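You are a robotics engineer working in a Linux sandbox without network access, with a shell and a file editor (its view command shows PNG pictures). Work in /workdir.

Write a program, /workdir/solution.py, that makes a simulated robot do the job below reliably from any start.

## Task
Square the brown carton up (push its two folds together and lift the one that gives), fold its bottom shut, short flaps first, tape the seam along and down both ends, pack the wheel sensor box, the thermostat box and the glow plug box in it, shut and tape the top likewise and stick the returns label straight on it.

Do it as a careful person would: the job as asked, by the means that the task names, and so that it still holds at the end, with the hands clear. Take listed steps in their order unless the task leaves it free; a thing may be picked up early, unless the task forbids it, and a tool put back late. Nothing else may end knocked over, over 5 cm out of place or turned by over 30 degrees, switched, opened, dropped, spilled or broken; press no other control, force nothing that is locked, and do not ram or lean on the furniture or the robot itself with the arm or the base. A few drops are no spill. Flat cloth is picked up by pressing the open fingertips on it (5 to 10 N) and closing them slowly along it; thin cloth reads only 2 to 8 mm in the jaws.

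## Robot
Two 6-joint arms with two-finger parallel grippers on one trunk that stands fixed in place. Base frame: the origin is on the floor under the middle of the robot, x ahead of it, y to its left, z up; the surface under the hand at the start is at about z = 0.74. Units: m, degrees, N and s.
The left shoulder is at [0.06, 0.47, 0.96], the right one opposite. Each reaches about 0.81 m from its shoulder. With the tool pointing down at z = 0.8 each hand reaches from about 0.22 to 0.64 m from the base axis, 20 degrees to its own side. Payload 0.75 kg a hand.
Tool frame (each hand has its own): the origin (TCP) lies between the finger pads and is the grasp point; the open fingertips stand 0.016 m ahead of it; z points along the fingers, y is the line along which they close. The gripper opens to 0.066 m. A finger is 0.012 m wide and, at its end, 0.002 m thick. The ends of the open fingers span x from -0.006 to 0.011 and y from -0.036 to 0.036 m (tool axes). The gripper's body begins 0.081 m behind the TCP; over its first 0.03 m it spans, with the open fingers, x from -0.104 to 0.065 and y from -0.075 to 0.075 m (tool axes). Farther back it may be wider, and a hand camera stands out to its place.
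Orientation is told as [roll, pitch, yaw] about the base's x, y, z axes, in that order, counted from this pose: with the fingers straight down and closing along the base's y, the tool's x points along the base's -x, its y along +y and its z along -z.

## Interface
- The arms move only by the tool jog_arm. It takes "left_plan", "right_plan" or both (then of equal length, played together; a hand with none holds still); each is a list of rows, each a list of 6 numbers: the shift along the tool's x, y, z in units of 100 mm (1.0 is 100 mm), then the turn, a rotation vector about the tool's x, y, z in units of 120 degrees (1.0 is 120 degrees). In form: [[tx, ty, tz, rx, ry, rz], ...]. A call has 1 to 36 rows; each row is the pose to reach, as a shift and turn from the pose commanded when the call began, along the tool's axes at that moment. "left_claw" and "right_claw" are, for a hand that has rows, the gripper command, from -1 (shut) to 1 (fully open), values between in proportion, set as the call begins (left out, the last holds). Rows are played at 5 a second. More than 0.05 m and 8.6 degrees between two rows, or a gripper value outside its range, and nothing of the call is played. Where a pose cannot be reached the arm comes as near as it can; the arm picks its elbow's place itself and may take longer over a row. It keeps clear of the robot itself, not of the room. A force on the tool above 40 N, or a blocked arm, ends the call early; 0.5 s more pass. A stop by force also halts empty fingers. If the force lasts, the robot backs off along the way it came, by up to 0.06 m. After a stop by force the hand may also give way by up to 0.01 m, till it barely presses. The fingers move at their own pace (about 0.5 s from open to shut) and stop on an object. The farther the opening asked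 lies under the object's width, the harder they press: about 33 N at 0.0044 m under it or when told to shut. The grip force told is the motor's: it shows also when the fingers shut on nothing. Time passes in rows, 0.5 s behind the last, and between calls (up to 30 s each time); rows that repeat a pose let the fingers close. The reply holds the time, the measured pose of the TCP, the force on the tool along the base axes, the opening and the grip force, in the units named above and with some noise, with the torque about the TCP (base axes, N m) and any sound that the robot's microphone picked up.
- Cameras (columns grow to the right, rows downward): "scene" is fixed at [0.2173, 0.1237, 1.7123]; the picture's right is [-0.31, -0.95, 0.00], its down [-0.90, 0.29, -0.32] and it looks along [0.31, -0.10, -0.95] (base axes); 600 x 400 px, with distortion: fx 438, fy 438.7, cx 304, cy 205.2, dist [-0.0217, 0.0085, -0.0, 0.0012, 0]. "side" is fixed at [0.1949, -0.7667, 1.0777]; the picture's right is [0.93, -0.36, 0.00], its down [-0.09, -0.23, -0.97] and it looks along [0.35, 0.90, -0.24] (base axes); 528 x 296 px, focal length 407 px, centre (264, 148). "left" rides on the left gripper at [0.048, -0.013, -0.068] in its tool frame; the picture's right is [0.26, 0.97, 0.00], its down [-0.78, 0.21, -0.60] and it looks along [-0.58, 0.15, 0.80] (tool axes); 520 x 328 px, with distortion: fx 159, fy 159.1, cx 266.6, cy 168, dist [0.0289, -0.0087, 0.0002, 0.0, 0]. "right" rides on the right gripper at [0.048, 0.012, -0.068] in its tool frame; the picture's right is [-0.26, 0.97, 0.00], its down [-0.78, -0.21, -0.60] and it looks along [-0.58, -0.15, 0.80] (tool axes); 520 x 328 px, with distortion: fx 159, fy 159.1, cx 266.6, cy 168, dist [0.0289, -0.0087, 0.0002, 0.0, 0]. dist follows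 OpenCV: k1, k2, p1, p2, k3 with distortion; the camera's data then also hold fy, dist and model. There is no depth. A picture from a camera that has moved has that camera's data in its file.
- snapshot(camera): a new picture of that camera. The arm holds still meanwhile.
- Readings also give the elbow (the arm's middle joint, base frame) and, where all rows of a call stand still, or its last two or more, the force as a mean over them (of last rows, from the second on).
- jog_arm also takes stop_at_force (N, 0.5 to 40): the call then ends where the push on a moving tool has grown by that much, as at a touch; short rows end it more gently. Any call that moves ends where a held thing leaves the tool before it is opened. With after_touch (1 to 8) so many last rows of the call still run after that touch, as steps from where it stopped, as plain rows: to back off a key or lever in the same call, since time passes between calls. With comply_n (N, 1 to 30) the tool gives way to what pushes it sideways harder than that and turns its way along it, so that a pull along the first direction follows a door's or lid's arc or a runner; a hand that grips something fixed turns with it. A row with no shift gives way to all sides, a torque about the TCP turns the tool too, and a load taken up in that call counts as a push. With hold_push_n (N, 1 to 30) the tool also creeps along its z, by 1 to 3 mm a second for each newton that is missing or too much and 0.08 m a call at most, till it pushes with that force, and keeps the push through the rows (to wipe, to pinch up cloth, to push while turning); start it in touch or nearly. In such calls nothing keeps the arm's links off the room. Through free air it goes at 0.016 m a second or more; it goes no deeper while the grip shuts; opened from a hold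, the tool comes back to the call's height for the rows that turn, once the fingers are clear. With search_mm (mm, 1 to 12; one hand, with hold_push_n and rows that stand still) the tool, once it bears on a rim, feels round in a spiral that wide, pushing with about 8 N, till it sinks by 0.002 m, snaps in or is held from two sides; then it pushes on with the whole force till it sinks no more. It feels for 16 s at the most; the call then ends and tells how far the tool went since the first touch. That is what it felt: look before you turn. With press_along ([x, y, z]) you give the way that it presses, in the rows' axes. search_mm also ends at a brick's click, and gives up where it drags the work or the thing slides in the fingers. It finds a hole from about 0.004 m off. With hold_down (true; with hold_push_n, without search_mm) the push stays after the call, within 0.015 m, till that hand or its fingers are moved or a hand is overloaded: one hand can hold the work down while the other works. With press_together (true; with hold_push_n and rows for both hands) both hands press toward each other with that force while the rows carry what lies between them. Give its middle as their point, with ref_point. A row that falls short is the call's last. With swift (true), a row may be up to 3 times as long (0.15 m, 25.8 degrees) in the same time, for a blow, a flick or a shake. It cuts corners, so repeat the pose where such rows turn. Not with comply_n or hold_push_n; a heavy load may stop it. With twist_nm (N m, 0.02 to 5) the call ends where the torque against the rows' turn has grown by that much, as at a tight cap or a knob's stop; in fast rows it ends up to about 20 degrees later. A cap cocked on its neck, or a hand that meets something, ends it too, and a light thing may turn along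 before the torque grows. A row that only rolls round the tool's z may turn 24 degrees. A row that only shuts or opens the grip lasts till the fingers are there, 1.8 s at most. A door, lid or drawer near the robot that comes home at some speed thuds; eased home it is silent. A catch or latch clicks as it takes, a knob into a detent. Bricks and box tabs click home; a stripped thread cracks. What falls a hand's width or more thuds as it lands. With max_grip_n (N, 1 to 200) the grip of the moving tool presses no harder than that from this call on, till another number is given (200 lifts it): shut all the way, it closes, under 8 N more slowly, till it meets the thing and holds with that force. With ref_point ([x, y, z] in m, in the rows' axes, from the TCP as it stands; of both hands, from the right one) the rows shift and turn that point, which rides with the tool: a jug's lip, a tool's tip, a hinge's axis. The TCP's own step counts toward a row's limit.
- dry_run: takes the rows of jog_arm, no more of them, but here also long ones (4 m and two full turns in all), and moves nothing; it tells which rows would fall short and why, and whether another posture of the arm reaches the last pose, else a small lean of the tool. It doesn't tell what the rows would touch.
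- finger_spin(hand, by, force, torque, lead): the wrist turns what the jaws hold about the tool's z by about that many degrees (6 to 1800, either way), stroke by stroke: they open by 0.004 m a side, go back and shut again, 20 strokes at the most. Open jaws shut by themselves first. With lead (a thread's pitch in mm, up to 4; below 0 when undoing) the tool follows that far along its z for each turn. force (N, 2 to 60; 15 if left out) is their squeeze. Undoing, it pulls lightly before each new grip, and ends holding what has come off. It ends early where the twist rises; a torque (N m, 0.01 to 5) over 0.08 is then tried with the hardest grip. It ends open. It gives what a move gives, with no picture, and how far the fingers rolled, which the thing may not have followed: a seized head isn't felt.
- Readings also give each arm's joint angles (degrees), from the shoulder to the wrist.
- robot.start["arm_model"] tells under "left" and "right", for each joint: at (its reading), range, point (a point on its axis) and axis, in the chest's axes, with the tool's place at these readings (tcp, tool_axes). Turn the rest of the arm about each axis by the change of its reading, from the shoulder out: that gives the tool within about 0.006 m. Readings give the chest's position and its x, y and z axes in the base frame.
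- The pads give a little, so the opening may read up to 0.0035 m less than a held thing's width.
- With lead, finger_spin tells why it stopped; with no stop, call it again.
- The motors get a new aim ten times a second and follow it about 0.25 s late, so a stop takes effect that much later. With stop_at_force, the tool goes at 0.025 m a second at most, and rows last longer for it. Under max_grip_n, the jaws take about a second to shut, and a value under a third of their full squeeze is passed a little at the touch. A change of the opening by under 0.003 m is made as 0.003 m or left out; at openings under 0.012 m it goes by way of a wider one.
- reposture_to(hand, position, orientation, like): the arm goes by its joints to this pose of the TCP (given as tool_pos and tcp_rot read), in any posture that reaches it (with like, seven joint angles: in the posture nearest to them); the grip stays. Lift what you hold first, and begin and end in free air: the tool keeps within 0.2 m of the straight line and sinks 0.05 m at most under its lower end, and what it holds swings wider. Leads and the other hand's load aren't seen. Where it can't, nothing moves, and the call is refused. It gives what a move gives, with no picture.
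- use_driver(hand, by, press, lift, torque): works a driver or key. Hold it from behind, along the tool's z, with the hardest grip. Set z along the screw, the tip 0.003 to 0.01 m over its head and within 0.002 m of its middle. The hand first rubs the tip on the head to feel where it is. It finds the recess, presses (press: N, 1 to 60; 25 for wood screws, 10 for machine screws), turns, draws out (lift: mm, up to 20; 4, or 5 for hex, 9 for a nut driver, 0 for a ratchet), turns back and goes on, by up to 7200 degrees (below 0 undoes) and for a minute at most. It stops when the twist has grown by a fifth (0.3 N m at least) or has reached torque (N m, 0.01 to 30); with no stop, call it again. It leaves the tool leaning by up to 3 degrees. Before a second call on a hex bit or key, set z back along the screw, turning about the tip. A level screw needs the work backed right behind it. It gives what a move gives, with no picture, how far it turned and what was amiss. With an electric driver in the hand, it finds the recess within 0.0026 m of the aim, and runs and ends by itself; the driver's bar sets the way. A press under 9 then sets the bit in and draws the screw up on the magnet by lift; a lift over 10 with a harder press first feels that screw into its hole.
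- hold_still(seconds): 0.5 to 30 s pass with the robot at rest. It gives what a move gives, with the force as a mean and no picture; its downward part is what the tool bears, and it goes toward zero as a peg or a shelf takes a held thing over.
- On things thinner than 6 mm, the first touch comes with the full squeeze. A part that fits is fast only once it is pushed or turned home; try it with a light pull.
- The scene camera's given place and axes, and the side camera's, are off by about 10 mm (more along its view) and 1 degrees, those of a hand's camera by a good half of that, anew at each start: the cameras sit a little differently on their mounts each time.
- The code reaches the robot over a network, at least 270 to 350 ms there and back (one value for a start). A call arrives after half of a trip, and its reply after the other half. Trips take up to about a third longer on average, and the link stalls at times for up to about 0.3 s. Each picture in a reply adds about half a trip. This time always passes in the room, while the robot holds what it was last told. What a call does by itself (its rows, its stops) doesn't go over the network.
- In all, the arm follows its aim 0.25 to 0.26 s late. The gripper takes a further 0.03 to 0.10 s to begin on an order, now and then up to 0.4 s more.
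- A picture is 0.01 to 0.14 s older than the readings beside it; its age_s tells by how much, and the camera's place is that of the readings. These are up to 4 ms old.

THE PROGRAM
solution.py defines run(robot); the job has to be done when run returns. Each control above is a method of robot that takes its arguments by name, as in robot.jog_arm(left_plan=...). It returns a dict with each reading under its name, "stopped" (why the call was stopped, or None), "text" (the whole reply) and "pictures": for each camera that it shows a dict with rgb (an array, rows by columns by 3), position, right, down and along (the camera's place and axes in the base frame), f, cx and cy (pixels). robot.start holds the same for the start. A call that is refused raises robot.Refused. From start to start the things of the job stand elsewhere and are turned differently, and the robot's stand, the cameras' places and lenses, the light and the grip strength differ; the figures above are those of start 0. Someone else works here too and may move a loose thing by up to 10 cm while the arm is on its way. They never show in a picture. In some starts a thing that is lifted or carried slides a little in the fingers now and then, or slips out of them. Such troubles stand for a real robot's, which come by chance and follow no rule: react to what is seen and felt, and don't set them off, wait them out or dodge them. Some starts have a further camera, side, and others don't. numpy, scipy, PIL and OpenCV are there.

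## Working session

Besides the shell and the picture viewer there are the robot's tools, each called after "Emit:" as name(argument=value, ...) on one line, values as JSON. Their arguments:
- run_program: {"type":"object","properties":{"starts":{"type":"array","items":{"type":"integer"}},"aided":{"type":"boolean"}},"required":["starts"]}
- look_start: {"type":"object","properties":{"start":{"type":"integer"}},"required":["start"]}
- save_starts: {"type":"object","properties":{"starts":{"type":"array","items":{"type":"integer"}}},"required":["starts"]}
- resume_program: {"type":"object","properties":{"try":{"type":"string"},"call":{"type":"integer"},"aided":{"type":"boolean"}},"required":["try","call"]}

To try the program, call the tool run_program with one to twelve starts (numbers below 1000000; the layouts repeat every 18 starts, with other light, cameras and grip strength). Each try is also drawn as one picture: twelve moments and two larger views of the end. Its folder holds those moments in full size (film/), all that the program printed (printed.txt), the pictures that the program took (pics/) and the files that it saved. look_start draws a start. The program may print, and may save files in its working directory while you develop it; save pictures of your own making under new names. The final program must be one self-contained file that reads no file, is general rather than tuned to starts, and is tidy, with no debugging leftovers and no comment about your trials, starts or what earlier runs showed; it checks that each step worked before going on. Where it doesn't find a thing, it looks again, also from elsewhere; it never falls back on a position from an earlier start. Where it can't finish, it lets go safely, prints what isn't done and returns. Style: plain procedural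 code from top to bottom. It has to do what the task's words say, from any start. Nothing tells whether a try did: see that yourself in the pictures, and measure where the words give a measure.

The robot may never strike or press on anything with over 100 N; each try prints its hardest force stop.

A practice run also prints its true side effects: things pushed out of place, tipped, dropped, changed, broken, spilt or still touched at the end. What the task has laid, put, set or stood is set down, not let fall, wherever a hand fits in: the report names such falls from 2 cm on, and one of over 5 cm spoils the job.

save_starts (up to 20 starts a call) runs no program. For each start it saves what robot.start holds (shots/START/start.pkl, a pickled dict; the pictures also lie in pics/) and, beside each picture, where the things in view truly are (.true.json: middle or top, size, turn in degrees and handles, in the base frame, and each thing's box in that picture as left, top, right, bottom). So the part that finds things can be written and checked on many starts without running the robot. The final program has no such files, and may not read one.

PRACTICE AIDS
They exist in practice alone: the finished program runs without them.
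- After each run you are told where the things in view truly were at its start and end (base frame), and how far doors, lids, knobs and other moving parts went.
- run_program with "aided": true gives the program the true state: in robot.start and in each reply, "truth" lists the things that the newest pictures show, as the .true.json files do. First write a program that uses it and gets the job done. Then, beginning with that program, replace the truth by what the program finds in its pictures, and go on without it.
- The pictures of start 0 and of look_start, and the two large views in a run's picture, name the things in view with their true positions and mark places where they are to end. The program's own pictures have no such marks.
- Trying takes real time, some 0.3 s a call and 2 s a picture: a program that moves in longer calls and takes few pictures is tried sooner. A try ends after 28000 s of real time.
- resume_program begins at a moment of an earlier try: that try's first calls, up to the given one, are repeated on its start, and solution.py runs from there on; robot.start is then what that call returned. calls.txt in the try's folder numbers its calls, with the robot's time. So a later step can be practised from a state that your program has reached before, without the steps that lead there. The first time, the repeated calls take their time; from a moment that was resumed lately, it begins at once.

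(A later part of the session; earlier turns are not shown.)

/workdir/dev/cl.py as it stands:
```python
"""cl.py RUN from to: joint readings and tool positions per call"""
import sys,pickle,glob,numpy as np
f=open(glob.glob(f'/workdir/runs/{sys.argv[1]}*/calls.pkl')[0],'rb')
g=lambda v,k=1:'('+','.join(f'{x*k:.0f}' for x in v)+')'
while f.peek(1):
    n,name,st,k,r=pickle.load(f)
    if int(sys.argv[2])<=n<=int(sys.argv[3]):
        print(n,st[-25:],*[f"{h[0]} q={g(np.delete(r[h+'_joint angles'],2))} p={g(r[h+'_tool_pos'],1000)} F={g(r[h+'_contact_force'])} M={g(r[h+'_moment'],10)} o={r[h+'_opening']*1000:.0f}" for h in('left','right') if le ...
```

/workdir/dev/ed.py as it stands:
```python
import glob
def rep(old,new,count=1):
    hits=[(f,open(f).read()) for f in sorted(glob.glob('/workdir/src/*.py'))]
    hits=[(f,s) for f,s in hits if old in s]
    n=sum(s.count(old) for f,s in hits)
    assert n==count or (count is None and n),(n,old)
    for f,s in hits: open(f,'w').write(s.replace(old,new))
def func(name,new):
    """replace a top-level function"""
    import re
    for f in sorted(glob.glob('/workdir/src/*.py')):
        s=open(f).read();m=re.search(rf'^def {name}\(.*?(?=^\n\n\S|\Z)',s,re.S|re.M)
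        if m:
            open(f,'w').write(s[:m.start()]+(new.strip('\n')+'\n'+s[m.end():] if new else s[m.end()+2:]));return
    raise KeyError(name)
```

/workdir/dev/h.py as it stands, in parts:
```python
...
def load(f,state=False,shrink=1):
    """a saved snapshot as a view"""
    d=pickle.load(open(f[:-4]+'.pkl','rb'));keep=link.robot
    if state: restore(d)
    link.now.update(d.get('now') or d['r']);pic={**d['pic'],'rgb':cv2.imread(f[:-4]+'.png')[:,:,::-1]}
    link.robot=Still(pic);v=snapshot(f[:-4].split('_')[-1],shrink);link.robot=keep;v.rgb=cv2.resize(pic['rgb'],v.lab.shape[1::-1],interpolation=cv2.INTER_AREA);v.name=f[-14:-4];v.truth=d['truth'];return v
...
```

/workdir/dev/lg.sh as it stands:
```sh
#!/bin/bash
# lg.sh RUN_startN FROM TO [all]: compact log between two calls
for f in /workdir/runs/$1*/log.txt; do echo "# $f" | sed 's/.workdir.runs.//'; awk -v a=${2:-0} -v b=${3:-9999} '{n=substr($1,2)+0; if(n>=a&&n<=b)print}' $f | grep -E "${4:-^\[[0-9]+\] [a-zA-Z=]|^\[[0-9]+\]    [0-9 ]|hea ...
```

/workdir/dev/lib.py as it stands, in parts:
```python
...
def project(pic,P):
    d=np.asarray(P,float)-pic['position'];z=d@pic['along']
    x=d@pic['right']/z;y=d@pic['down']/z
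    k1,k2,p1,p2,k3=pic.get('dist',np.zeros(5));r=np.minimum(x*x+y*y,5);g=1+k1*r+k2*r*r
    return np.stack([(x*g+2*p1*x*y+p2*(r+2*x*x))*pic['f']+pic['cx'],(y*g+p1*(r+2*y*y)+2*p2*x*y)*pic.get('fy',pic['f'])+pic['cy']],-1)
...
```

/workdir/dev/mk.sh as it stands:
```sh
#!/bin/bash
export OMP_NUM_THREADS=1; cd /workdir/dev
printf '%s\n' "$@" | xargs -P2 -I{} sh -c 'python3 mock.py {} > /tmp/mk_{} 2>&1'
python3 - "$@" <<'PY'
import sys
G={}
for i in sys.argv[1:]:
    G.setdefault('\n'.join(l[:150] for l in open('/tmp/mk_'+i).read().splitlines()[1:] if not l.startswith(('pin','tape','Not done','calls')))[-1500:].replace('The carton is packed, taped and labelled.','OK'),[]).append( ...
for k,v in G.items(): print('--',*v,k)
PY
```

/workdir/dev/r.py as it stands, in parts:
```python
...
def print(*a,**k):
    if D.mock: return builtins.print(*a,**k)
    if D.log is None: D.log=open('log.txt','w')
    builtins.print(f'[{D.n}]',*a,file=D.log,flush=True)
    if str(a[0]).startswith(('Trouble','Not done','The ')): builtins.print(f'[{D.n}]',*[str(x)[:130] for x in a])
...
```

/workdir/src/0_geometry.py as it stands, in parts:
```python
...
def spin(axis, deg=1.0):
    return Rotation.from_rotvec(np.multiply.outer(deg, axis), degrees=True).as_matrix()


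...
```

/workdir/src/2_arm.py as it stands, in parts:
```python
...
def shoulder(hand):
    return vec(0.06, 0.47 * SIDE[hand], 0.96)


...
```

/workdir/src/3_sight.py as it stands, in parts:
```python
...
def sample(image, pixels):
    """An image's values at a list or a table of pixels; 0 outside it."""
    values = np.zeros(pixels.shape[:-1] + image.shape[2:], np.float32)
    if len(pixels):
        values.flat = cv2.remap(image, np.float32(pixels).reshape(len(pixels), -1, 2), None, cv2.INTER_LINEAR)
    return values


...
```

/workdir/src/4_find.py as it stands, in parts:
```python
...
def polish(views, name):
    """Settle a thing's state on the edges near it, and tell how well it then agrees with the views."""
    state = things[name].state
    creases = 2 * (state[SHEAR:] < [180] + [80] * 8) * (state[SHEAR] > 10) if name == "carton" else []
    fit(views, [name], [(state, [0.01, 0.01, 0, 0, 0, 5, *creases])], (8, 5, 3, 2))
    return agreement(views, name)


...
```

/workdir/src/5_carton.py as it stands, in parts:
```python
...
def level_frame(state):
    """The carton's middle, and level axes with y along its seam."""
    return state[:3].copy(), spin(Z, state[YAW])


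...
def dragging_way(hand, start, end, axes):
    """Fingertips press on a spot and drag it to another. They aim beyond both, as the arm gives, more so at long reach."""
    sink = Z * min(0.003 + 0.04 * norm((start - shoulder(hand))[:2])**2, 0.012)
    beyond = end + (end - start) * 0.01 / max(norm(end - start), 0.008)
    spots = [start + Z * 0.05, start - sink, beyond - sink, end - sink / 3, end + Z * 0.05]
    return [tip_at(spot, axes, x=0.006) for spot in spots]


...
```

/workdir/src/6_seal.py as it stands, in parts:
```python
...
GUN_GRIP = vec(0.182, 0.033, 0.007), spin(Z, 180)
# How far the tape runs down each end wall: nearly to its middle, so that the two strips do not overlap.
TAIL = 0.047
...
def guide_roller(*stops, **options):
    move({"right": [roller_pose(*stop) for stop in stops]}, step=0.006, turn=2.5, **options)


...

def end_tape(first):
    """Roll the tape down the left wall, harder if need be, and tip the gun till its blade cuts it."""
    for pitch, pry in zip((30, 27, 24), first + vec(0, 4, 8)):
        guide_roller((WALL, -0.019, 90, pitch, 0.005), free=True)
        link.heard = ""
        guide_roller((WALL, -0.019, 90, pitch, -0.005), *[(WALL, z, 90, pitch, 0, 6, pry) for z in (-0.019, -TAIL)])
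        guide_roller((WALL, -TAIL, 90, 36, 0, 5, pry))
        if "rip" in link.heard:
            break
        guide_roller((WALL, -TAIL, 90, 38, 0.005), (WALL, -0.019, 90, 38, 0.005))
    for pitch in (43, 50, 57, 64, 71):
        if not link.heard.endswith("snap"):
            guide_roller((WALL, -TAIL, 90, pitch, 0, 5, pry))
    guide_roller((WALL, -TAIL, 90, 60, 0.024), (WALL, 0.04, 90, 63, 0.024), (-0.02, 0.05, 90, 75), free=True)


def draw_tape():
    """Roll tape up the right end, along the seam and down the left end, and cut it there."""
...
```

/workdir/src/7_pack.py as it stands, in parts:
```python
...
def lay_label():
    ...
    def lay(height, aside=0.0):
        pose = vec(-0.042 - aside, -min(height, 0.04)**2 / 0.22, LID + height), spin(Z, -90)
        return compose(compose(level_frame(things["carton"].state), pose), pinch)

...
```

```bash
cd /workdir && dev/lg.sh 098_start239 172 200 . | cut -c1-170; grep -n "^\[1[78][0-9]\]" runs/098_start239/log.txt | grep heard | cut -c1-200; python3 dev/cl.py 098_start239 176 192; ls runs/098_start239/film; grep -n "" runs/098_start239/calls.txt | sed -n '176,192p' | cut -c1-100
```

```text
# 098_start239/log.txt
[172] . seal:249>draw_tape:194>guide_roller:145 rF=(-2,-9,-5) o=21.6
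[174] in hand gun (0,-0,-5) (-0,-2,0) true-est (-6,-6,2) yaw 1 tilt 89
[175] . seal:249>draw_tape:196>guide_roller:145 rF=(-0,-10,-2) o=21.6
[176] . seal:249>draw_tape:197>end_tape:165>guide_roller:145 rF=(1,1,-2) o=21.6
[177] . seal:249>draw_tape:197>end_tape:167>guide_roller:145 rF=(-3,7,-1) o=23.1
[178] . seal:249>draw_tape:197>end_tape:168>guide_roller:145 rF=(-2,15,-9) o=23.1
[179] . seal:249>draw_tape:197>end_tape:171>guide_roller:145 rF=(0,-0,-10) o=23.1
[180] . seal:249>draw_tape:197>end_tape:165>guide_roller:145 rF=(-0,-11,-2) o=23.1
[182] . seal:249>draw_tape:197>end_tape:168>guide_roller:145 rF=(0,10,-2) o=19.2
[183] . seal:249>draw_tape:197>end_tape:174>guide_roller:145 rF=(0,11,-1) o=19.2
[184] . seal:249>draw_tape:197>end_tape:174>guide_roller:145 rF=(2,10,1) o=19.2
[185] . seal:249>draw_tape:197>end_tape:174>guide_roller:145 rF=(0,10,3) o=19.2
[186] . seal:249>draw_tape:197>end_tape:174>guide_roller:145 rF=(0,8,6) o=19.2
[187] . seal:249>draw_tape:197>end_tape:174>guide_roller:145 rF=(0,7,10) o=19.2
[189] . seal:249>draw_tape:197>end_tape:175>guide_roller:145 rF=(6,8,-5) o=18.9 heard: snap
[190] . seal:249>draw_tape:198 lF=(-0,-0,-5) o=0.0
[191] . seal:250>put_gun_back:119>travel:355>swing:181 rF=(-0,1,-1) o=18.6
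[192] . seal:250>put_gun_back:120>swing:181 rF=(1,0,2) o=18.6
[193] . seal:250>put_gun_back:122>swing:181 rF=(-7,-1,-3) o=18.9
[194] . seal:250>put_gun_back:122>swing:178
[195] . seal:250>put_gun_back:122>swing:181 rF=(-15,-2,-0) o=18.6
[196] . seal:250>put_gun_back:125>set_jaws:362 rF=(-2,0,3) o=44.7
[197] . seal:250>put_gun_back:126 rF=(-1,-1,-3) o=44.7
[199] gun rs 0.82 (631,-414,769) 84 | true-est (-10,-4,0) yaw -1 tilt 0
[200] . seal:251>check_tape:224>set_jaws:362 lF=(-1,0,-4) o=65.7
138:[171]   . seal:249>draw_tape:193>guide_roller:145 rF=(-2,-4,-2) o=21.6 heard: rip, rip, rip, rip
147:[181]   . seal:249>draw_tape:197>end_tape:167>guide_roller:145 rF=(-0,3,4) o=19.2 heard: rip
154:[188]   . seal:249>draw_tape:197>end_tape:175>guide_roller:145 rF=(1,11,-5) o=18.9 heard: rip, rip
155:[189]   . seal:249>draw_tape:197>end_tape:175>guide_roller:145 rF=(6,8,-5) o=18.9 heard: snap
176 tape:165>guide_roller:145 r q=(87,37,80,56,-49,-111) p=(216,174,1038) F=(1,1,-2) M=(2,2,2) o=22
177 tape:167>guide_roller:145 r q=(87,38,84,52,-49,-115) p=(217,167,1008) F=(-3,7,-1) M=(6,7,1) o=23
178 tape:168>guide_roller:145 r q=(86,36,86,52,-48,-110) p=(226,158,1020) F=(-2,15,-9) M=(7,4,-1) o=23
179 tape:171>guide_roller:145 r q=(86,34,82,58,-47,-105) p=(229,162,1054) F=(0,-0,-10) M=(3,0,-1) o=23
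180 tape:165>guide_roller:145 r q=(88,39,79,58,-49,-115) p=(214,178,1028) F=(-0,-11,-2) M=(2,1,1) o=23
181 tape:167>guide_roller:145 r q=(86,39,83,52,-50,-126) p=(221,170,1008) F=(-0,3,4) M=(-6,-2,1) o=19
182 tape:168>guide_roller:145 r q=(85,34,86,51,-48,-118) p=(231,157,1034) F=(0,10,-2) M=(-5,-2,-1) o=19
183 tape:174>guide_roller:145 r q=(84,31,89,50,-47,-110) p=(242,144,1052) F=(0,11,-1) M=(-5,-4,-1) o=19
184 tape:174>guide_roller:145 r q=(82,28,92,48,-46,-103) p=(254,129,1068) F=(2,10,1) M=(-6,-4,-1) o=19
185 tape:174>guide_roller:145 r q=(80,24,95,46,-46,-95) p=(268,112,1084) F=(0,10,3) M=(-6,-4,-1) o=19
186 tape:174>guide_roller:145 r q=(78,21,98,43,-45,-87) p=(281,96,1097) F=(0,8,6) M=(-8,-4,-2) o=19
187 tape:174>guide_roller:145 r q=(75,18,100,40,-44,-78) p=(296,78,1110) F=(0,7,10) M=(-9,-3,-2) o=19
188 tape:175>guide_roller:145 r q=(77,16,91,57,-37,-83) p=(297,89,1158) F=(1,11,-5) M=(3,1,-2) o=19
189 tape:175>guide_roller:145 r q=(55,3,105,26,-23,-44) p=(404,-29,1166) F=(6,8,-5) M=(2,1,0) o=19
190 seal:249>draw_tape:198 l q=(36,37,62,41,75,-88) p=(433,41,969) F=(-0,-0,-5) M=(-2,-1,1) o=0
191 :119>travel:355>swing:181 r q=(13,4,125,-4,-21,-36) p=(550,-350,1006) F=(-0,1,-1) M=(3,-0,-0) o=19
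192 ut_gun_back:120>swing:181 r q=(13,18,129,-5,-41,-37) p=(551,-347,916) F=(1,0,2) M=(0,3,-1) o=19
00_0s.png
01_165s.png
02_325s.png
03_533s.png
04_713s.png
05_798s.png
06_885s.png
07_960s.png
08_1042s.png
09_1157s.png
10_1224s.png
11_1254s.png
176:176 459.2 s jog_arm
177:177 463.2 s jog_arm
178:178 465.2 s jog_arm
179:179 468.7 s jog_arm
180:180 470.9 s jog_arm
181:181 475.1 s jog_arm
182:182 477.8 s jog_arm
183:183 479.5 s jog_arm
184:184 481.1 s jog_arm
185:185 482.8 s jog_arm
186:186 484.5 s jog_arm
187:187 486.1 s jog_arm
188:188 494.2 s jog_arm
189:189 500.6 s jog_arm
190:190 502.0 s jog_arm
191:191 506.5 s jog_arm
192:192 508.7 s jog_arm
```

```bash
cd /workdir && cat > dev/tl.py <<'EOF'
"""tail lengths (mm) at each tape check: left/right wall; for the top seal, where the first gap is"""
exec(open('/workdir/dev/h.py').read())
import re
for pat in sys.argv[1:]:
  for d in sorted(glob.glob(f'/workdir/runs/{pat}*')):
    out=[]
    for n,t in re.findall(r'\[(\d+)\] tape (.*)',open(d+'/log.txt').read()):
        n=int(n);l=load(f'{d}/s{n-1:03d}_left.png');r=load(f'{d}/s{n:03d}_right.png',True);sc=load(f'{d}/s{n-2:03d}_scene.png');polish([sc,l,r],'carton');L=[]
        m,a=level_frame(things['carton'].state)
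        for v,s in((l,1),(r,-1)):
            z=np.arange(6,95);P=np.array([[[x,s*WALL,LID-k/1000] for x in (-.012,-.006,0,.006,.012,-.036,-.033,.033,.036)] for k in z])
            lab=sample(v.lab,project(v,m+P@a.T));red=lab[...,1]/(lab[...,0]+16);card=np.median(red[:,5:][lab[:,5:,2]>6]);on=red[:,:5].mean(1)-card
            off=np.flatnonzero(on<max(.12,np.percentile(on,85)*.6));L.append(z[off[0]] if len(off) else 99)
        out.append(('B' if things['carton'].state[PITCH]==180 else 'T')+f'{L[0]}/{L[1]}')
    print(d.split('start')[1],*out,end=' | ')
  print()
EOF
python3 dev/tl.py 091 096 097 098; python3 dev/wall3.py 098_start235 098_start242 098_start244 098_start248 098_start251 | cut -c1-125
```

```text
100 B6/61 B61/60 T99/99 | 102 B60/60 T99/99 | 111 B62/62 T99/99 | 116 B21/61 B21/61 B61/61 T99/99 | 
200 B62/61 T99/99 | 201 | 203 B59/60 | 204 B61/62 T99/6 | 206 B60/61 T99/99 | 207 B61/61 T99/99 | 209 B60/61 | 212 B61/61 T99/92 | 
217 B61/60 T6/99 T6/99 T99/99 | 219 | 220 B59/60 T99/99 | 221 B60/60 T6/99 T99/99 | 227 B61/62 T99/99 | 229 B39/61 T99/99 | 231 B59/59 T99/89 | 232 B59/59 T99/99 | 233 B61/63 T99/99 | 
235 B61/61 T99/92 | 237 B41/62 T61/99 | 239 B39/60 T59/99 | 240 B41/63 T59/99 | 241 B62/62 T99/99 | 242 B61/61 T99/99 | 244 B61/61 T99/99 | 245 B61/62 T6/99 T99/99 | 248 B60/61 T99/99 | 251 B62/61 T99/99 | 
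235 177 B g32 [4,-21 p30 M28 o21.7] [-17,-22 p21 M89 o23.2rr] [-19,-26 p26 M68 o23.2] [-21,-29 p33 M75 o23.2] [-23,-30 p40 M6
235 419 T g33 [5,-21 p30 M34 o21.7] [-17,-19 p21 M82 o23.2rr] [-19,-25 p26 M77 o23.2r] [-21,-28 p33 M81 o23.2] [-23,-31 p40 M
242 177 B g22 [6,-19 p30 M38 o21.7] [-32,0 p13 M85 o26.2rr] [-37,-0 p19 M65 o26.2] [-43,-5 p25 M78 o26.2] [-47,-10 p32 M76 o2
242 408 T g23 [5,-19 p30 M32 o21.7] [-29,3 p13 M95 o26.6rr] [-34,0 p19 M73 o26.6srsr] [-40,-4 p25 M79 o26.6] [-44,-9 p32 M68 
244 199 B g30 [4,-20 p30 M34 o21.8] [-21,-14 p19 M93 o24.1rr] [-23,-17 p25 M81 o24.1] [-26,-19 p32 M86 o24.1] [-28,-23 p38 M8
244 425 T g30 [5,-19 p30 M37 o21.8] [-19,-12 p19 M93 o24.1rr] [-22,-17 p25 M78 o24.1] [-25,-20 p32 M87 o24.1] [-28,-22 p38 M7
248 179 B g33 [3,-19 p30 M35 o21.7] [-19,-23 p21 M84 o23.8rr] [-22,-24 p26 M66 o23.8] [-25,-25 p33 M74 o23.8] [-27,-28 p40 M6
248 414 T g33 [4,-19 p30 M31 o21.7] [-18,-19 p21 M85 o23.8rr] [-21,-23 p26 M62 o23.8srsr] [-24,-26 p33 M64 o23.8] [-25,-27 p4
251 199 B g33 [5,-19 p30 M36 o21.8] [-18,-24 p21 M83 o23.0rr] [-19,-27 p26 M76 o23.0] [-22,-29 p33 M77 o23.0] [-24,-31 p40 M8
251 422 T g33 [6,-19 p30 M30 o21.8] [-16,-20 p21 M86 o23.5rr] [-19,-26 p26 M77 o23.5] [-21,-28 p33 M81 o23.5] [-24,-30 p40 M7
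```

```bash
cd /workdir && cat > /tmp/a.py <<'EOF'
import pickle,glob
out=[]
for d in sorted(glob.glob('/workdir/runs/09[1678]_*')):
    fs=sorted(glob.glob(d+'/s*_scene.pkl'))
    T={t['name']:t for t in pickle.load(open(fs[-1],'rb'))['truth']}
    if 'returns label' in T and T['returns label']['centre'][2]>.84:
        c=T.get('brown carton') or T.get('brown carton inside')
        out.append((d[-3:],round((T['returns label']['yaw']-c['yaw']+135)%90-45,1)))
print(out)
EOF
python3 /tmp/a.py; grep -h "Trouble" runs/09[1678]_*/log.txt | sed 's/^\[[0-9]*\] Trouble while //' | cut -c1-110 | sort | uniq -c | sort -rn; dev/lg.sh 096_start209 300 420 | tail -30
```

```text
[('100', -2.0), ('102', -2.0), ('111', 0.0), ('116', -1.0), ('200', -1.0), ('204', -2.0), ('206', -1.0), ('207', -2.0), ('212', -1.0), ('217', -1.0), ('220', 0.0), ('221', -2.0), ('227', -1.0), ('229', 0.0), ('231', -1.0), ('232', -4.0), ('233', 0.0), ('235', -1.0), ('237', -3.0), ('239', -2.0), ('240', -1.0), ('241', -2.0), ('242', -2.0), ('244', -2.0), ('245', -1.0), ('248', 0.0), ('251', -1.0)]
      5 packing the thermostat box: the thermostat box does not get down to the carton's floor.
      4 shutting and taping the top: the tape does not lie all along the seam and down both ends.
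      4 finding the things: the cameras do not agree on where the things are.
      3 squaring the carton: there is no room to square the carton.
      3 squaring the carton: a move fell short.
      3 shutting and taping the bottom: the tape does not lie all along the seam and down both ends.
      2 packing the wheel sensor box: stopped in row 4 (left hand): the held thing left the tool; the commanded pose i
      2 packing the glow plug box: stopped in row 4 (left hand): the held thing left the tool; the commanded pose is n
      1 sticking the label on: the right hand got no proper grip.
      1 squaring the carton: stopped in row 12 (left hand): the force on the tool passed its limit at 40 N (the readin
      1 packing the wheel sensor box: the wheel sensor box is not seen in the hand.
      1 packing the wheel sensor box: stopped in row 8 (left hand): the force on the tool passed its limit at 51 N (th
      1 packing the glow plug box: the left hand got no proper grip.
      1 packing the glow plug box: the glow plug box is not seen in the hand.
      1 packing the glow plug box: the glow plug box is not found.
      1 packing the glow plug box: the glow plug box does not get down to the carton's floor.
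[364] wheel sensor l 0.51 (392,-79,765) 122 | true-est (-2,0,-0) yaw -0 tilt 0
[364] thermostat l 0.68 (484,-16,767) 118 | true-est (-2,1,-1) yaw 1 tilt 3
[364] inside (-58,3)/(-58,4,-0) (54,5)/(54,6,-1) (-30,23)
[374] carton sl 0.82 (446,-46,792) 0 360 32 88 0/-1/1/-1 | true (445,-46,792) 0 360 32 88 0/0/0/1
[374] wheel sensor l 0.48 (395,-75,765) 122 | true-est (-2,-0,-0) yaw 0 tilt 0
[374] thermostat l 0.72 (490,-13,767) 118 | true-est (-2,0,-1) yaw -0 tilt 3
[374] inside (-59,3)/(-59,3,-0) (55,5)/(54,6,-1) (-33,25)
[378] glow plug sl 0.89 (411,432,754) -35 | true-est (-5,-2,0) yaw 0 tilt 0
[381] . pack:188>take_box:65 lF=(1,1,1) o=18.9 stopped in row 4 (left hand): the held thing left the tool; the commanded pose is now the measured one
[381] raised at pack:188>take_box:65
[381] == cp t381 t=986
[385] state (446,-46,792) 0 360 32 88 0/-1/1/-1 | true (445,-46,792) 0 360 32 88 0/0/0/1
[385] Trouble while packing the glow plug: stopped in row 4 (left hand): the held thing left the tool; the commanded pose is now the measured one.
[388] carton sl 0.79 (447,-46,792) 0 360 32 88 -1/-1/1/0 | true (445,-46,792) 0 360 32 88 0/0/0/1
[389] raised at pack:190>put_in:167>look_in_hand:165
[389] == cp t389 t=994
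[393] state (447,-46,792) 0 360 32 88 -1/-1/1/0 | true (445,-46,792) 0 360 32 88 0/0/0/1
[393] Trouble while packing the glow plug: the glow plug box is not seen in the hand.
[394] carton s 0.79 (447,-46,792) 0 360 32 88 -2/-1/1/-1 | true (445,-46,792) 0 360 32 88 0/0/0/1
[395] glow plug s FAIL (416,-8,754) -58 | true-est (-11,439,0) yaw 23 tilt 0
[397] glow plug s FAIL (416,-8,754) -58 | true-est (-11,439,0) yaw 23 tilt 0
[400] glow plug r FAIL (416,-8,754) -58 | true-est (-11,439,0) yaw 23 tilt 0
[402] glow plug r FAIL (416,-8,754) -58 | true-est (-11,439,0) yaw 23 tilt 0
[406] glow plug l FAIL (416,-8,754) -58 | true-est (-11,439,0) yaw 23 tilt 0
[408] glow plug l FAIL (416,-8,754) -58 | true-est (-11,439,0) yaw 23 tilt 0
[409] raised at pack:184>seek:110>hunt:101
[409] == cp t409 t=1030
[413] state (447,-46,792) 0 360 32 88 -2/-1/1/-1 |
[413] Trouble while packing the glow plug: the glow plug box is not found.
[413] == cp 13 t=1030
```

```bash
cd /workdir && cat > /tmp/e.py <<'EOF'
import sys;sys.path.insert(0,'/workdir/dev')
from ed import *
rep("sink = Z * min(0.003 + 0.04 * norm((start - shoulder(hand))[:2])**2, 0.012)","sink = Z * np.interp(norm((start - shoulder(hand))[:2]), (0.27, 0.55), (0.006, 0.012))")
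rep("LID + height), spin(Z, -90)","LID + height), spin(Z, -88.5)")
rep("# How far the tape runs down each end wall: nearly to its middle, so that the two strips do not overlap.","# How far the roller runs down each end wall: on the top, not onto the bottom's strip, where the tape would tear.")
func("end_tape",'''
def end_tape(first):
    """Roll the tape down the left wall, harder if need be, and tip the gun till its blade cuts it."""
    low = -TAIL - 0.006 * (things["carton"].state[PITCH] == 180)
    for high, pitch, pry in zip((-0.019, -0.026, -0.033), (30, 27, 24), first + vec(0, 4, 8)):
        guide_roller((WALL, high, 90, pitch, 0.005), free=True)
        link.heard = ""
        guide_roller((WALL, high, 90, pitch, -0.005), *[(WALL, z, 90, pitch, 0, 6, pry) for z in (high, low)])
        guide_roller((WALL, low, 90, 36, 0, 5, pry))
        if "rip" in link.heard:
            break
        guide_roller((WALL, low, 90, 38, 0.005), (WALL, high, 90, 38, 0.005))
    for pitch in (43, 50, 57, 64, 71):
        if not link.heard.endswith("snap"):
            guide_roller((WALL, low, 90, pitch, 0, 5, pry))
    guide_roller((WALL, low, 90, 60, 0.024), (WALL, 0.04, 90, 63, 0.024), (-0.02, 0.05, 90, 75), free=True)
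''')
EOF
python3 /tmp/e.py; dev/mk.sh 3 11
```

```text
-- 3 11 OK
```

Emit:
run_program(starts=[209,254,255,256,258,261,263,264,265,266,267,268], aided=true)

```text
start 209: the program ran to its end; ended at 1304 s after 499 calls; force stops 0; side effects: none; picture: runs/099_start209/film.png
truly, at the start (base frame, m): brown carton middle [0.383, 0.058, 0.742], turned -67.0 degrees; wheel sensor box middle [0.275, 0.307, 0.758], turned -81.0 degrees; brown carton inside top [0.342, 0.041, 0.828], turned -67.0 degrees; thermostat box middle [0.401, 0.259, 0.76], turned -73.0 degrees; glow plug box middle [0.406, 0.43, 0.754], turned 145.0 degrees; returns label middle [0.31, -0.347, 0.815], turned -80.0 degrees; brown carton back bottom flap middle [0.362, -0.135, 0.752], turned to 0.0 degrees (shut 90.0, open 0.0); brown carton back wall middle [0.449, -0.098, 0.752], turned to 178.0 degrees (shut 90.0, open 0.0); brown carton front bottom flap middle [0.296, 0.022, 0.742], turned to 0.0 degrees (shut 90.0, open 0.0); brown carton right bottom flap middle [0.379, -0.166, 0.745], turned to -0.0 degrees (shut 90.0, open 0.0); brown carton left bottom flap middle [0.286, 0.056, 0.749], turned to 0.0 degrees (shut 90.0, open 0.0); brown carton right wall middle [0.462, -0.131, 0.745], turned to 2.0 degrees (shut 90.0, open 0.0); brown carton left wall middle [0.369, 0.091, 0.749], turned to 2.0 degrees (shut 90.0, open 0.0); brown carton back top flap middle [0.535, -0.062, 0.752], turned to 0.0 degrees (shut 90.0, open 0.0); brown carton right top flap middle [0.545, -0.096, 0.745], turned to -0.0 degrees (shut 90.0, open 0.0); brown carton front top flap middle [0.469, 0.095, 0.742], turned to 0.0 degrees (shut 90.0, open 0.0)
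truly, at the end (base frame, m): brown carton middle [0.517, 0.002, 0.792], turned -56.0 degrees; wheel sensor box middle [0.401, -0.076, 0.765], turned -56.0 degrees; brown carton inside top [0.445, -0.046, 0.748], turned -56.0 degrees; thermostat box middle [0.487, -0.016, 0.765], turned 126.0 degrees; glow plug box middle [0.445, -0.051, 0.761], turned 124.0 degrees; returns label middle [0.411, -0.076, 0.845], turned -144.0 degrees; label feeder middle [0.335, -0.343, 0.777], turned -80.0 degrees; red tape gun middle [0.496, -0.421, 0.769], turned -95.0 degrees; brown carton back wall middle [0.376, -0.1, 0.792], turned to 92.2 degrees (shut 90.0, open 0.0)
truly, parts that move: brown carton back bottom flap turns from 90 (shut) to 0 (open) degrees: 0 at the start, -0.2 to 90.3 on the way, 90 at the end; brown carton back wall turns from 90 (shut) to 0 (open) degrees: 178 at the start, 45.2 to 178 on the way, 92.2 at the end; brown carton front bottom flap turns from 90 (shut) to 0 (open) degrees: 0 at the start, -0.7 to 90.3 on the way, 90 at the end; brown carton right bottom flap turns from 90 (shut) to 0 (open) degrees: -0 at the start, -0.8 to 146.9 on the way, 89.7 at the end; brown carton left bottom flap turns from 90 (shut) to 0 (open) degrees: 0 at the start, -0.8 to 151.4 on the way, 89.7 at the end; brown carton right wall turns from 90 (shut) to 0 (open) degrees: 2 at the start, 2 to 134.9 on the way, 87.8 at the end; brown carton left wall turns from 90 (shut) to 0 (open) degrees: 2 at the start, 2 to 134.9 on the way, 87.8 at the end; brown carton back top flap turns from 90 (shut) to 0 (open) degrees: 0 at the start, -3.2 to 90.3 on the way, 90.2 at the end
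[499] The carton is packed, taped and labelled.

start 254: the program ran to its end; ended at 1284 s after 512 calls; force stops 0; side effects: none; picture: runs/099_start254/film.png
truly, at the start (base frame, m): wheel sensor box middle [0.355, 0.306, 0.758], turned 128.0 degrees; brown carton inside top [0.435, 0.065, 0.828], turned -90.0 degrees; thermostat box middle [0.467, 0.246, 0.76], turned 22.0 degrees; glow plug box middle [0.65, 0.334, 0.754], turned 60.0 degrees; returns label middle [0.405, -0.33, 0.815], turned -90.0 degrees; brown carton left bottom flap middle [0.39, 0.1, 0.749], turned to 0.0 degrees (shut 90.0, open 0.0); brown carton back bottom flap middle [0.386, -0.105, 0.752], turned to 0.0 degrees (shut 90.0, open 0.0); brown carton front bottom flap middle [0.386, 0.065, 0.742], turned to 0.0 degrees (shut 90.0, open 0.0); brown carton left wall middle [0.48, 0.1, 0.749], turned to 2.0 degrees (shut 90.0, open 0.0); brown carton back wall middle [0.48, -0.105, 0.752], turned to 178.0 degrees (shut 90.0, open 0.0); brown carton left top flap middle [0.57, 0.1, 0.749], turned to 0.0 degrees (shut 90.0, open 0.0); brown carton front top flap middle [0.574, 0.065, 0.742], turned to 0.0 degrees (shut 90.0, open 0.0); brown carton back top flap middle [0.574, -0.105, 0.752], turned to 0.0 degrees (shut 90.0, open 0.0); label feeder middle [0.431, -0.33, 0.777], turned -90.0 degrees
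truly, at the end (base frame, m): brown carton middle [0.511, 0.0, 0.792], turned -54.0 degrees; returns label middle [0.406, -0.079, 0.845], turned -144.0 degrees; label feeder middle [0.431, -0.33, 0.777], turned -90.0 degrees; brown carton back wall middle [0.374, -0.107, 0.792], turned to 92.1 degrees (shut 90.0, open 0.0); red tape gun middle [0.621, -0.418, 0.769], turned -98.0 degrees
truly, parts that move: brown carton left bottom flap turns from 90 (shut) to 0 (open) degrees: 0 at the start, -0.7 to 142.9 on the way, 89.7 at the end; brown carton back bottom flap turns from 90 (shut) to 0 (open) degrees: 0 at the start, -1.2 to 90.3 on the way, 90 at the end; brown carton front bottom flap turns from 90 (shut) to 0 (open) degrees: 0 at the start, -1.4 to 90.3 on the way, 90 at the end; brown carton left wall turns from 90 (shut) to 0 (open) degrees: 2 at the start, 2 to 135 on the way, 87.9 at the end; brown carton back wall turns from 90 (shut) to 0 (open) degrees: 178 at the start, 45 to 178 on the way, 92.1 at the end; brown carton left top flap turns from 90 (shut) to 0 (open) degrees: 0 at the start, -0.2 to 148.9 on the way, 90.5 at the end; brown carton front top flap turns from 90 (shut) to 0 (open) degrees: 0 at the start, -1.3 to 90.3 on the way, 90.2 at the end; brown carton back top flap turns from 90 (shut) to 0 (open) degrees: 0 at the start, -3.7 to 90.3 on the way, 90.2 at the end
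[372] Trouble while packing the glow plug box: the glow plug box does not get down to the carton's floor.
[512] The carton is packed, taped and labelled.

start 255: the program ran to its end; ended at 1281 s after 475 calls; force stops 0; side effects: none; picture: runs/099_start255/film.png
truly, at the start (base frame, m): brown carton middle [0.342, 0.123, 0.742], turned -70.0 degrees; wheel sensor box middle [0.54, 0.288, 0.758], turned -61.0 degrees; brown carton inside top [0.3, 0.108, 0.828], turned -70.0 degrees; thermostat box middle [0.281, 0.35, 0.76], turned -110.0 degrees; glow plug box middle [0.497, 0.391, 0.754], turned 172.0 degrees; returns label middle [0.278, -0.364, 0.815], turned -80.0 degrees; brown carton back bottom flap middle [0.311, -0.069, 0.752], turned to 0.0 degrees (shut 90.0, open 0.0); brown carton front bottom flap middle [0.254, 0.091, 0.742], turned to 0.0 degrees (shut 90.0, open 0.0); brown carton back wall middle [0.399, -0.037, 0.752], turned to 178.0 degrees (shut 90.0, open 0.0); brown carton right bottom flap middle [0.326, -0.1, 0.745], turned to -0.0 degrees (shut 90.0, open 0.0); brown carton left bottom flap middle [0.246, 0.126, 0.749], turned to 0.0 degrees (shut 90.0, open 0.0); brown carton right wall middle [0.411, -0.07, 0.745], turned to 2.0 degrees (shut 90.0, open 0.0); brown carton left wall middle [0.331, 0.156, 0.749], turned to 2.0 degrees (shut 90.0, open 0.0); brown carton back top flap middle [0.488, -0.006, 0.752], turned to 0.0 degrees (shut 90.0, open 0.0); brown carton right top flap middle [0.496, -0.04, 0.745], turned to -0.0 degrees (shut 90.0, open 0.0); brown carton front top flap middle [0.431, 0.154, 0.742], turned to 0.0 degrees (shut 90.0, open 0.0)
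truly, at the end (base frame, m): brown carton middle [0.521, -0.018, 0.792], turned -57.0 degrees; wheel sensor box middle [0.399, -0.099, 0.765], turned -57.0 degrees; brown carton inside top [0.448, -0.066, 0.748], turned -57.0 degrees; thermostat box middle [0.495, -0.031, 0.765], turned 123.0 degrees; glow plug box middle [0.447, -0.069, 0.761], turned 122.0 degrees; returns label middle [0.415, -0.092, 0.845], turned -147.0 degrees; label feeder middle [0.304, -0.359, 0.777], turned -80.0 degrees; red tape gun middle [0.58, -0.444, 0.769], turned -98.0 degrees; brown carton back wall middle [0.379, -0.118, 0.792], turned to 92.2 degrees (shut 90.0, open 0.0); brown carton back top flap middle [0.415, -0.095, 0.843], turned to 90.2 degrees (shut 90.0, open 0.0)
truly, parts that move: brown carton back bottom flap turns from 90 (shut) to 0 (open) degrees: 0 at the start, -0.2 to 90.3 on the way, 90 at the end; brown carton front bottom flap turns from 90 (shut) to 0 (open) degrees: 0 at the start, 0 to 90.3 on the way, 90 at the end; brown carton back wall turns from 90 (shut) to 0 (open) degrees: 178 at the start, 45 to 178 on the way, 92.2 at the end; brown carton right bottom flap turns from 90 (shut) to 0 (open) degrees: -0 at the start, -0.9 to 146.5 on the way, 89.7 at the end; brown carton left bottom flap turns from 90 (shut) to 0 (open) degrees: 0 at the start, -0.9 to 152 on the way, 89.7 at the end; brown carton right wall turns from 90 (shut) to 0 (open) degrees: 2 at the start, 2 to 135 on the way, 87.8 at the end; brown carton left wall turns from 90 (shut) to 0 (open) degrees: 2 at the start, 2 to 135 on the way, 87.8 at the end; brown carton back top flap turns from 90 (shut) to 0 (open) degrees: 0 at the start, -3.8 to 90.3 on the way, 90.2 at the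 end
[475] The carton is packed, taped and labelled.

start 256: the program ran to its end; ended at 1263 s after 480 calls; force stops 0; side effects: none; picture: runs/099_start256/film.png
truly, at the start (base frame, m): brown carton middle [0.48, 0.065, 0.742], turned -90.0 degrees; wheel sensor box middle [0.359, 0.312, 0.758], turned -43.0 degrees; brown carton inside top [0.435, 0.065, 0.828], turned -90.0 degrees; thermostat box middle [0.645, 0.322, 0.76], turned -175.0 degrees; glow plug box middle [0.538, 0.305, 0.754], turned 118.0 degrees; returns label middle [0.405, -0.33, 0.815], turned -90.0 degrees; brown carton back bottom flap middle [0.386, -0.105, 0.752], turned to 0.0 degrees (shut 90.0, open 0.0); brown carton front bottom flap middle [0.386, 0.065, 0.742], turned to 0.0 degrees (shut 90.0, open 0.0); brown carton left bottom flap middle [0.39, 0.1, 0.749], turned to 0.0 degrees (shut 90.0, open 0.0); brown carton back wall middle [0.48, -0.105, 0.752], turned to 178.0 degrees (shut 90.0, open 0.0); brown carton left wall middle [0.48, 0.1, 0.749], turned to 2.0 degrees (shut 90.0, open 0.0); brown carton back top flap middle [0.574, -0.105, 0.752], turned to 0.0 degrees (shut 90.0, open 0.0); brown carton right top flap middle [0.57, -0.14, 0.745], turned to -0.0 degrees (shut 90.0, open 0.0); brown carton front top flap middle [0.574, 0.065, 0.742], turned to 0.0 degrees (shut 90.0, open 0.0); brown carton left top flap middle [0.57, 0.1, 0.749], turned to 0.0 degrees (shut 90.0, open 0.0); label feeder middle [0.431, -0.33, 0.777], turned -90.0 degrees
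truly, at the end (base frame, m): brown carton middle [0.516, 0.009, 0.792], turned -54.0 degrees; wheel sensor box middle [0.406, -0.08, 0.765], turned -53.0 degrees; brown carton inside top [0.446, -0.041, 0.748], turned -54.0 degrees; thermostat box middle [0.487, -0.015, 0.765], turned 127.0 degrees; glow plug box middle [0.445, -0.044, 0.761], turned 125.0 degrees; returns label middle [0.415, -0.07, 0.845], turned -143.0 degrees; label feeder middle [0.431, -0.33, 0.777], turned -90.0 degrees; brown carton back wall middle [0.379, -0.097, 0.792], turned to 92.2 degrees (shut 90.0, open 0.0)
truly, parts that move: brown carton back bottom flap turns from 90 (shut) to 0 (open) degrees: 0 at the start, -0.9 to 90.3 on the way, 90 at the end; brown carton front bottom flap turns from 90 (shut) to 0 (open) degrees: 0 at the start, -0.3 to 90.3 on the way, 90 at the end; brown carton left bottom flap turns from 90 (shut) to 0 (open) degrees: 0 at the start, -0.5 to 153 on the way, 89.7 at the end; brown carton back wall turns from 90 (shut) to 0 (open) degrees: 178 at the start, 45.1 to 178 on the way, 92.2 at the end; brown carton left wall turns from 90 (shut) to 0 (open) degrees: 2 at the start, 2 to 134.9 on the way, 87.8 at the end; brown carton back top flap turns from 90 (shut) to 0 (open) degrees: 0 at the start, -2.8 to 90.3 on the way, 90.2 at the end; brown carton right top flap turns from 90 (shut) to 0 (open) degrees: -0 at the start, -1 to 146.7 on the way, 89.9 at the end; brown carton front top flap turns from 90 (shut) to 0 (open) degrees: 0 at the start, -2.2 to 90.3 on the way, 90.2 at the end
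[480] The carton is packed, taped and labelled.

start 258: the program ran to its end; ended at 1202 s after 488 calls; force stops 5, the hardest at 40 N; side effects: returns gun is still touched; picture: runs/099_start258/film.png
truly, at the start (base frame, m): wheel sensor box middle [0.364, 0.289, 0.758], turned 73.0 degrees; brown carton inside top [0.387, 0.027, 0.828], turned -82.0 degrees; thermostat box middle [0.494, 0.258, 0.76], turned -63.0 degrees; glow plug box middle [0.68, 0.249, 0.754], turned 13.0 degrees; returns label middle [0.43, -0.346, 0.815], turned -77.0 degrees; brown carton back bottom flap middle [0.361, -0.148, 0.752], turned to 0.0 degrees (shut 90.0, open 0.0); brown carton right bottom flap middle [0.37, -0.183, 0.745], turned to -0.0 degrees (shut 90.0, open 0.0); brown carton back wall middle [0.454, -0.136, 0.752], turned to 178.0 degrees (shut 90.0, open 0.0); brown carton front bottom flap middle [0.339, 0.02, 0.742], turned to 0.0 degrees (shut 90.0, open 0.0); brown carton left bottom flap middle [0.338, 0.055, 0.749], turned to 0.0 degrees (shut 90.0, open 0.0); brown carton left wall middle [0.427, 0.067, 0.749], turned to 2.0 degrees (shut 90.0, open 0.0); brown carton back top flap middle [0.547, -0.123, 0.752], turned to 0.0 degrees (shut 90.0, open 0.0); label feeder middle [0.455, -0.34, 0.777], turned -77.0 degrees; brown carton front top flap middle [0.524, 0.045, 0.742], turned to 0.0 degrees (shut 90.0, open 0.0); brown carton left top flap middle [0.516, 0.08, 0.749], turned to 0.0 degrees (shut 90.0, open 0.0); carton leaflet middle [0.745, -0.025, 0.873], turned -96.0 degrees
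truly, at the end (base frame, m): brown carton middle [0.531, -0.003, 0.792], turned -58.0 degrees; returns label middle [0.43, -0.346, 0.815], turned -77.0 degrees; red tape gun middle [0.33, 0.146, 0.937], turned -60.0 degrees; brown carton left wall middle [0.395, 0.053, 0.792], turned to 88.1 degrees (shut 90.0, open 0.0); brown carton left top flap middle [0.419, 0.017, 0.838], turned to 92.1 degrees (shut 90.0, open 0.0); brown carton front top flap middle [0.495, -0.025, 0.843], turned to 90.2 degrees (shut 90.0, open 0.0); brown carton back top flap middle [0.423, -0.076, 0.843], turned to 90.2 degrees (shut 90.0, open 0.0); brown carton back wall middle [0.387, -0.099, 0.792], turned to 91.9 degrees (shut 90.0, open 0.0); brown carton right top flap middle [0.499, -0.118, 0.839], turned to 90.0 degrees (shut 90.0, open 0.0); brown carton right wall middle [0.523, -0.154, 0.792], turned to 88.1 degrees (shut 90.0, open 0.0)
truly, parts that move: brown carton back bottom flap turns from 90 (shut) to 0 (open) degrees: 0 at the start, -1.5 to 90.3 on the way, 90 at the end; brown carton right bottom flap turns from 90 (shut) to 0 (open) degrees: -0 at the start, -0.8 to 147 on the way, 89.7 at the end; brown carton back wall turns from 90 (shut) to 0 (open) degrees: 178 at the start, 45 to 178 on the way, 91.9 at the end; brown carton front bottom flap turns from 90 (shut) to 0 (open) degrees: 0 at the start, -2.5 to 90.3 on the way, 90 at the end; brown carton left bottom flap turns from 90 (shut) to 0 (open) degrees: 0 at the start, -0.8 to 152.9 on the way, 89.7 at the end; brown carton left wall turns from 90 (shut) to 0 (open) degrees: 2 at the start, 2 to 135 on the way, 88.1 at the end; brown carton back top flap turns from 90 (shut) to 0 (open) degrees: 0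 at the start, -2.4 to 90.3 on the way, 90.2 at the end; brown carton front top flap turns from 90 (shut) to 0 (open) degrees: 0 at the start, 0 to 90.2 on the way, 90.2 at the end
[415] Trouble while shutting and taping the top: stopped in row 22 (right hand): the force on the tool passed its limit at 40 N (the rea
[422] Trouble while backing off: stopped in row 21 (right hand): the force on the tool passed its limit at 40 N (the readings are from a
[429] Trouble while backing off: stopped in row 5 (right hand): the arm was blocked; the commanded pose is now the measured one.
[434] Trouble while shutting and taping the top: the right hand has no room or reach for its work.
[441] Trouble while backing off: stopped in row 7 (right hand): the arm was blocked; the commanded pose is now the measured one.
[447] Trouble while backing off: stopped in row 22 (right hand): the arm was blocked; the commanded pose is now the measured one.
[451] Trouble while shutting and taping the top: the right hand has no room or reach for its work.
[457] Trouble while backing off: stopped in row 21 (right hand): the force on the tool passed its limit at 40 N (the readings are from a
[463] Trouble while backing off: stopped in row 22 (right hand): the force on the tool passed its limit at 40 N (the readings are from a
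[467] Trouble while shutting and taping the top: the right hand has no room or reach for its work.
[473] Trouble while backing off: stopped in row 22 (right hand): the arm was blocked; the commanded pose is now the measured one.
[479] Trouble while backing off: stopped in row 20 (right hand): the force on the tool passed its limit at 40 N (the readings are from a
[484] Trouble while putting the gun back: stopped in row 23 (right hand): the arm was blocked; the commanded pose is now the measured on
[488] Trouble while taking the hands clear: the right hand has no room or reach for its work.
[488] Not done: shutting and taping the top, sticking the label on, taking the hands clear

start 261: the program ran to its end; ended at 292 s after 109 calls; force stops 0; side effects: none; picture: runs/099_start261/film.png
truly, at the start (base frame, m): brown carton middle [0.48, 0.065, 0.742], turned -90.0 degrees; wheel sensor box middle [0.595, 0.383, 0.758], turned -8.0 degrees; brown carton inside top [0.435, 0.065, 0.828], turned -90.0 degrees; thermostat box middle [0.481, 0.369, 0.76], turned -150.0 degrees; glow plug box middle [0.596, 0.251, 0.754], turned -46.0 degrees; returns label middle [0.405, -0.33, 0.815], turned -90.0 degrees; brown carton back bottom flap middle [0.386, -0.105, 0.752], turned to 0.0 degrees (shut 90.0, open 0.0); brown carton back wall middle [0.48, -0.105, 0.752], turned to 178.0 degrees (shut 90.0, open 0.0); brown carton front bottom flap middle [0.386, 0.065, 0.742], turned to 0.0 degrees (shut 90.0, open 0.0); brown carton left bottom flap middle [0.39, 0.1, 0.749], turned to 0.0 degrees (shut 90.0, open 0.0); brown carton left wall middle [0.48, 0.1, 0.749], turned to 2.0 degrees (shut 90.0, open 0.0); brown carton back top flap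 middle [0.574, -0.105, 0.752], turned to 0.0 degrees (shut 90.0, open 0.0); brown carton right top flap middle [0.57, -0.14, 0.745], turned to -0.0 degrees (shut 90.0, open 0.0); label feeder middle [0.431, -0.33, 0.777], turned -90.0 degrees; brown carton front top flap middle [0.574, 0.065, 0.742], turned to 0.0 degrees (shut 90.0, open 0.0); brown carton left top flap middle [0.57, 0.1, 0.749], turned to 0.0 degrees (shut 90.0, open 0.0)
truly, at the end (base frame, m): brown carton middle [0.458, 0.131, 0.742], turned -97.0 degrees; wheel sensor box middle [0.595, 0.383, 0.758], turned -8.0 degrees; thermostat box middle [0.481, 0.369, 0.76], turned -150.0 degrees; glow plug box middle [0.609, 0.287, 0.754], turned -24.0 degrees; returns label middle [0.405, -0.33, 0.815], turned -90.0 degrees; brown carton left bottom flap middle [0.382, 0.248, 0.828], turned to 0.1 degrees (shut 90.0, open 0.0); label feeder middle [0.431, -0.33, 0.777], turned -90.0 degrees; brown carton left wall middle [0.471, 0.238, 0.828], turned to 79.9 degrees (shut 90.0, open 0.0); brown carton back bottom flap middle [0.362, 0.113, 0.912], turned to 0.8 degrees (shut 90.0, open 0.0); brown carton front bottom flap middle [0.365, 0.143, 0.743], turned to 1.1 degrees (shut 90.0, open 0.0); brown carton back wall middle [0.455, 0.102, 0.913], turned to 100.1 degrees (shut 90.0, open 0.0); brown carton left top flap middle [0.561, 0.226, 0.828], turned to 1.3 degrees (shut 90.0, open 0.0)
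truly, parts that move: brown carton back bottom flap turns from 90 (shut) to 0 (open) degrees: 0 at the start, 0 to 0.8 on the way, 0.8 at the end; brown carton back wall turns from 90 (shut) to 0 (open) degrees: 178 at the start, 45 to 178 on the way, 100.1 at the end; brown carton front bottom flap turns from 90 (shut) to 0 (open) degrees: 0 at the start, 0 to 1.2 on the way, 1.1 at the end; brown carton left bottom flap turns from 90 (shut) to 0 (open) degrees: 0 at the start, 0 to 0.1 on the way, 0.1 at the end; brown carton left wall turns from 90 (shut) to 0 (open) degrees: 2 at the start, 2 to 135 on the way, 79.9 at the end; brown carton back top flap turns from 90 (shut) to 0 (open) degrees: 0 at the start, -1.5 to 0 on the way, -0.7 at the end; brown carton right top flap turns from 90 (shut) to 0 (open) degrees: -0 at the start, -0 to -0 on the way, -0 at the end; brown carton front top flap turns from 90 (shut) to 0 (open) degrees: 0 at the start, 0 to 1 on the way, 1 at the end
[86] Trouble while squaring the carton: the carton is not seen where it should be.
[93] Trouble while squaring the carton: the left hand has no room or reach for its work.
[99] Trouble while squaring the carton: the left hand has no room or reach for its work.
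[105] Trouble while squaring the carton: the left hand has no room or reach for its work.
[109] Not done: squaring the carton, standing it bottom up, folding the bottom's short flaps, shutting and taping the bottom, turning the carton o

start 263: the program ran to its end; ended at 497 s after 218 calls; force stops 0; side effects: none; picture: runs/099_start263/film.png
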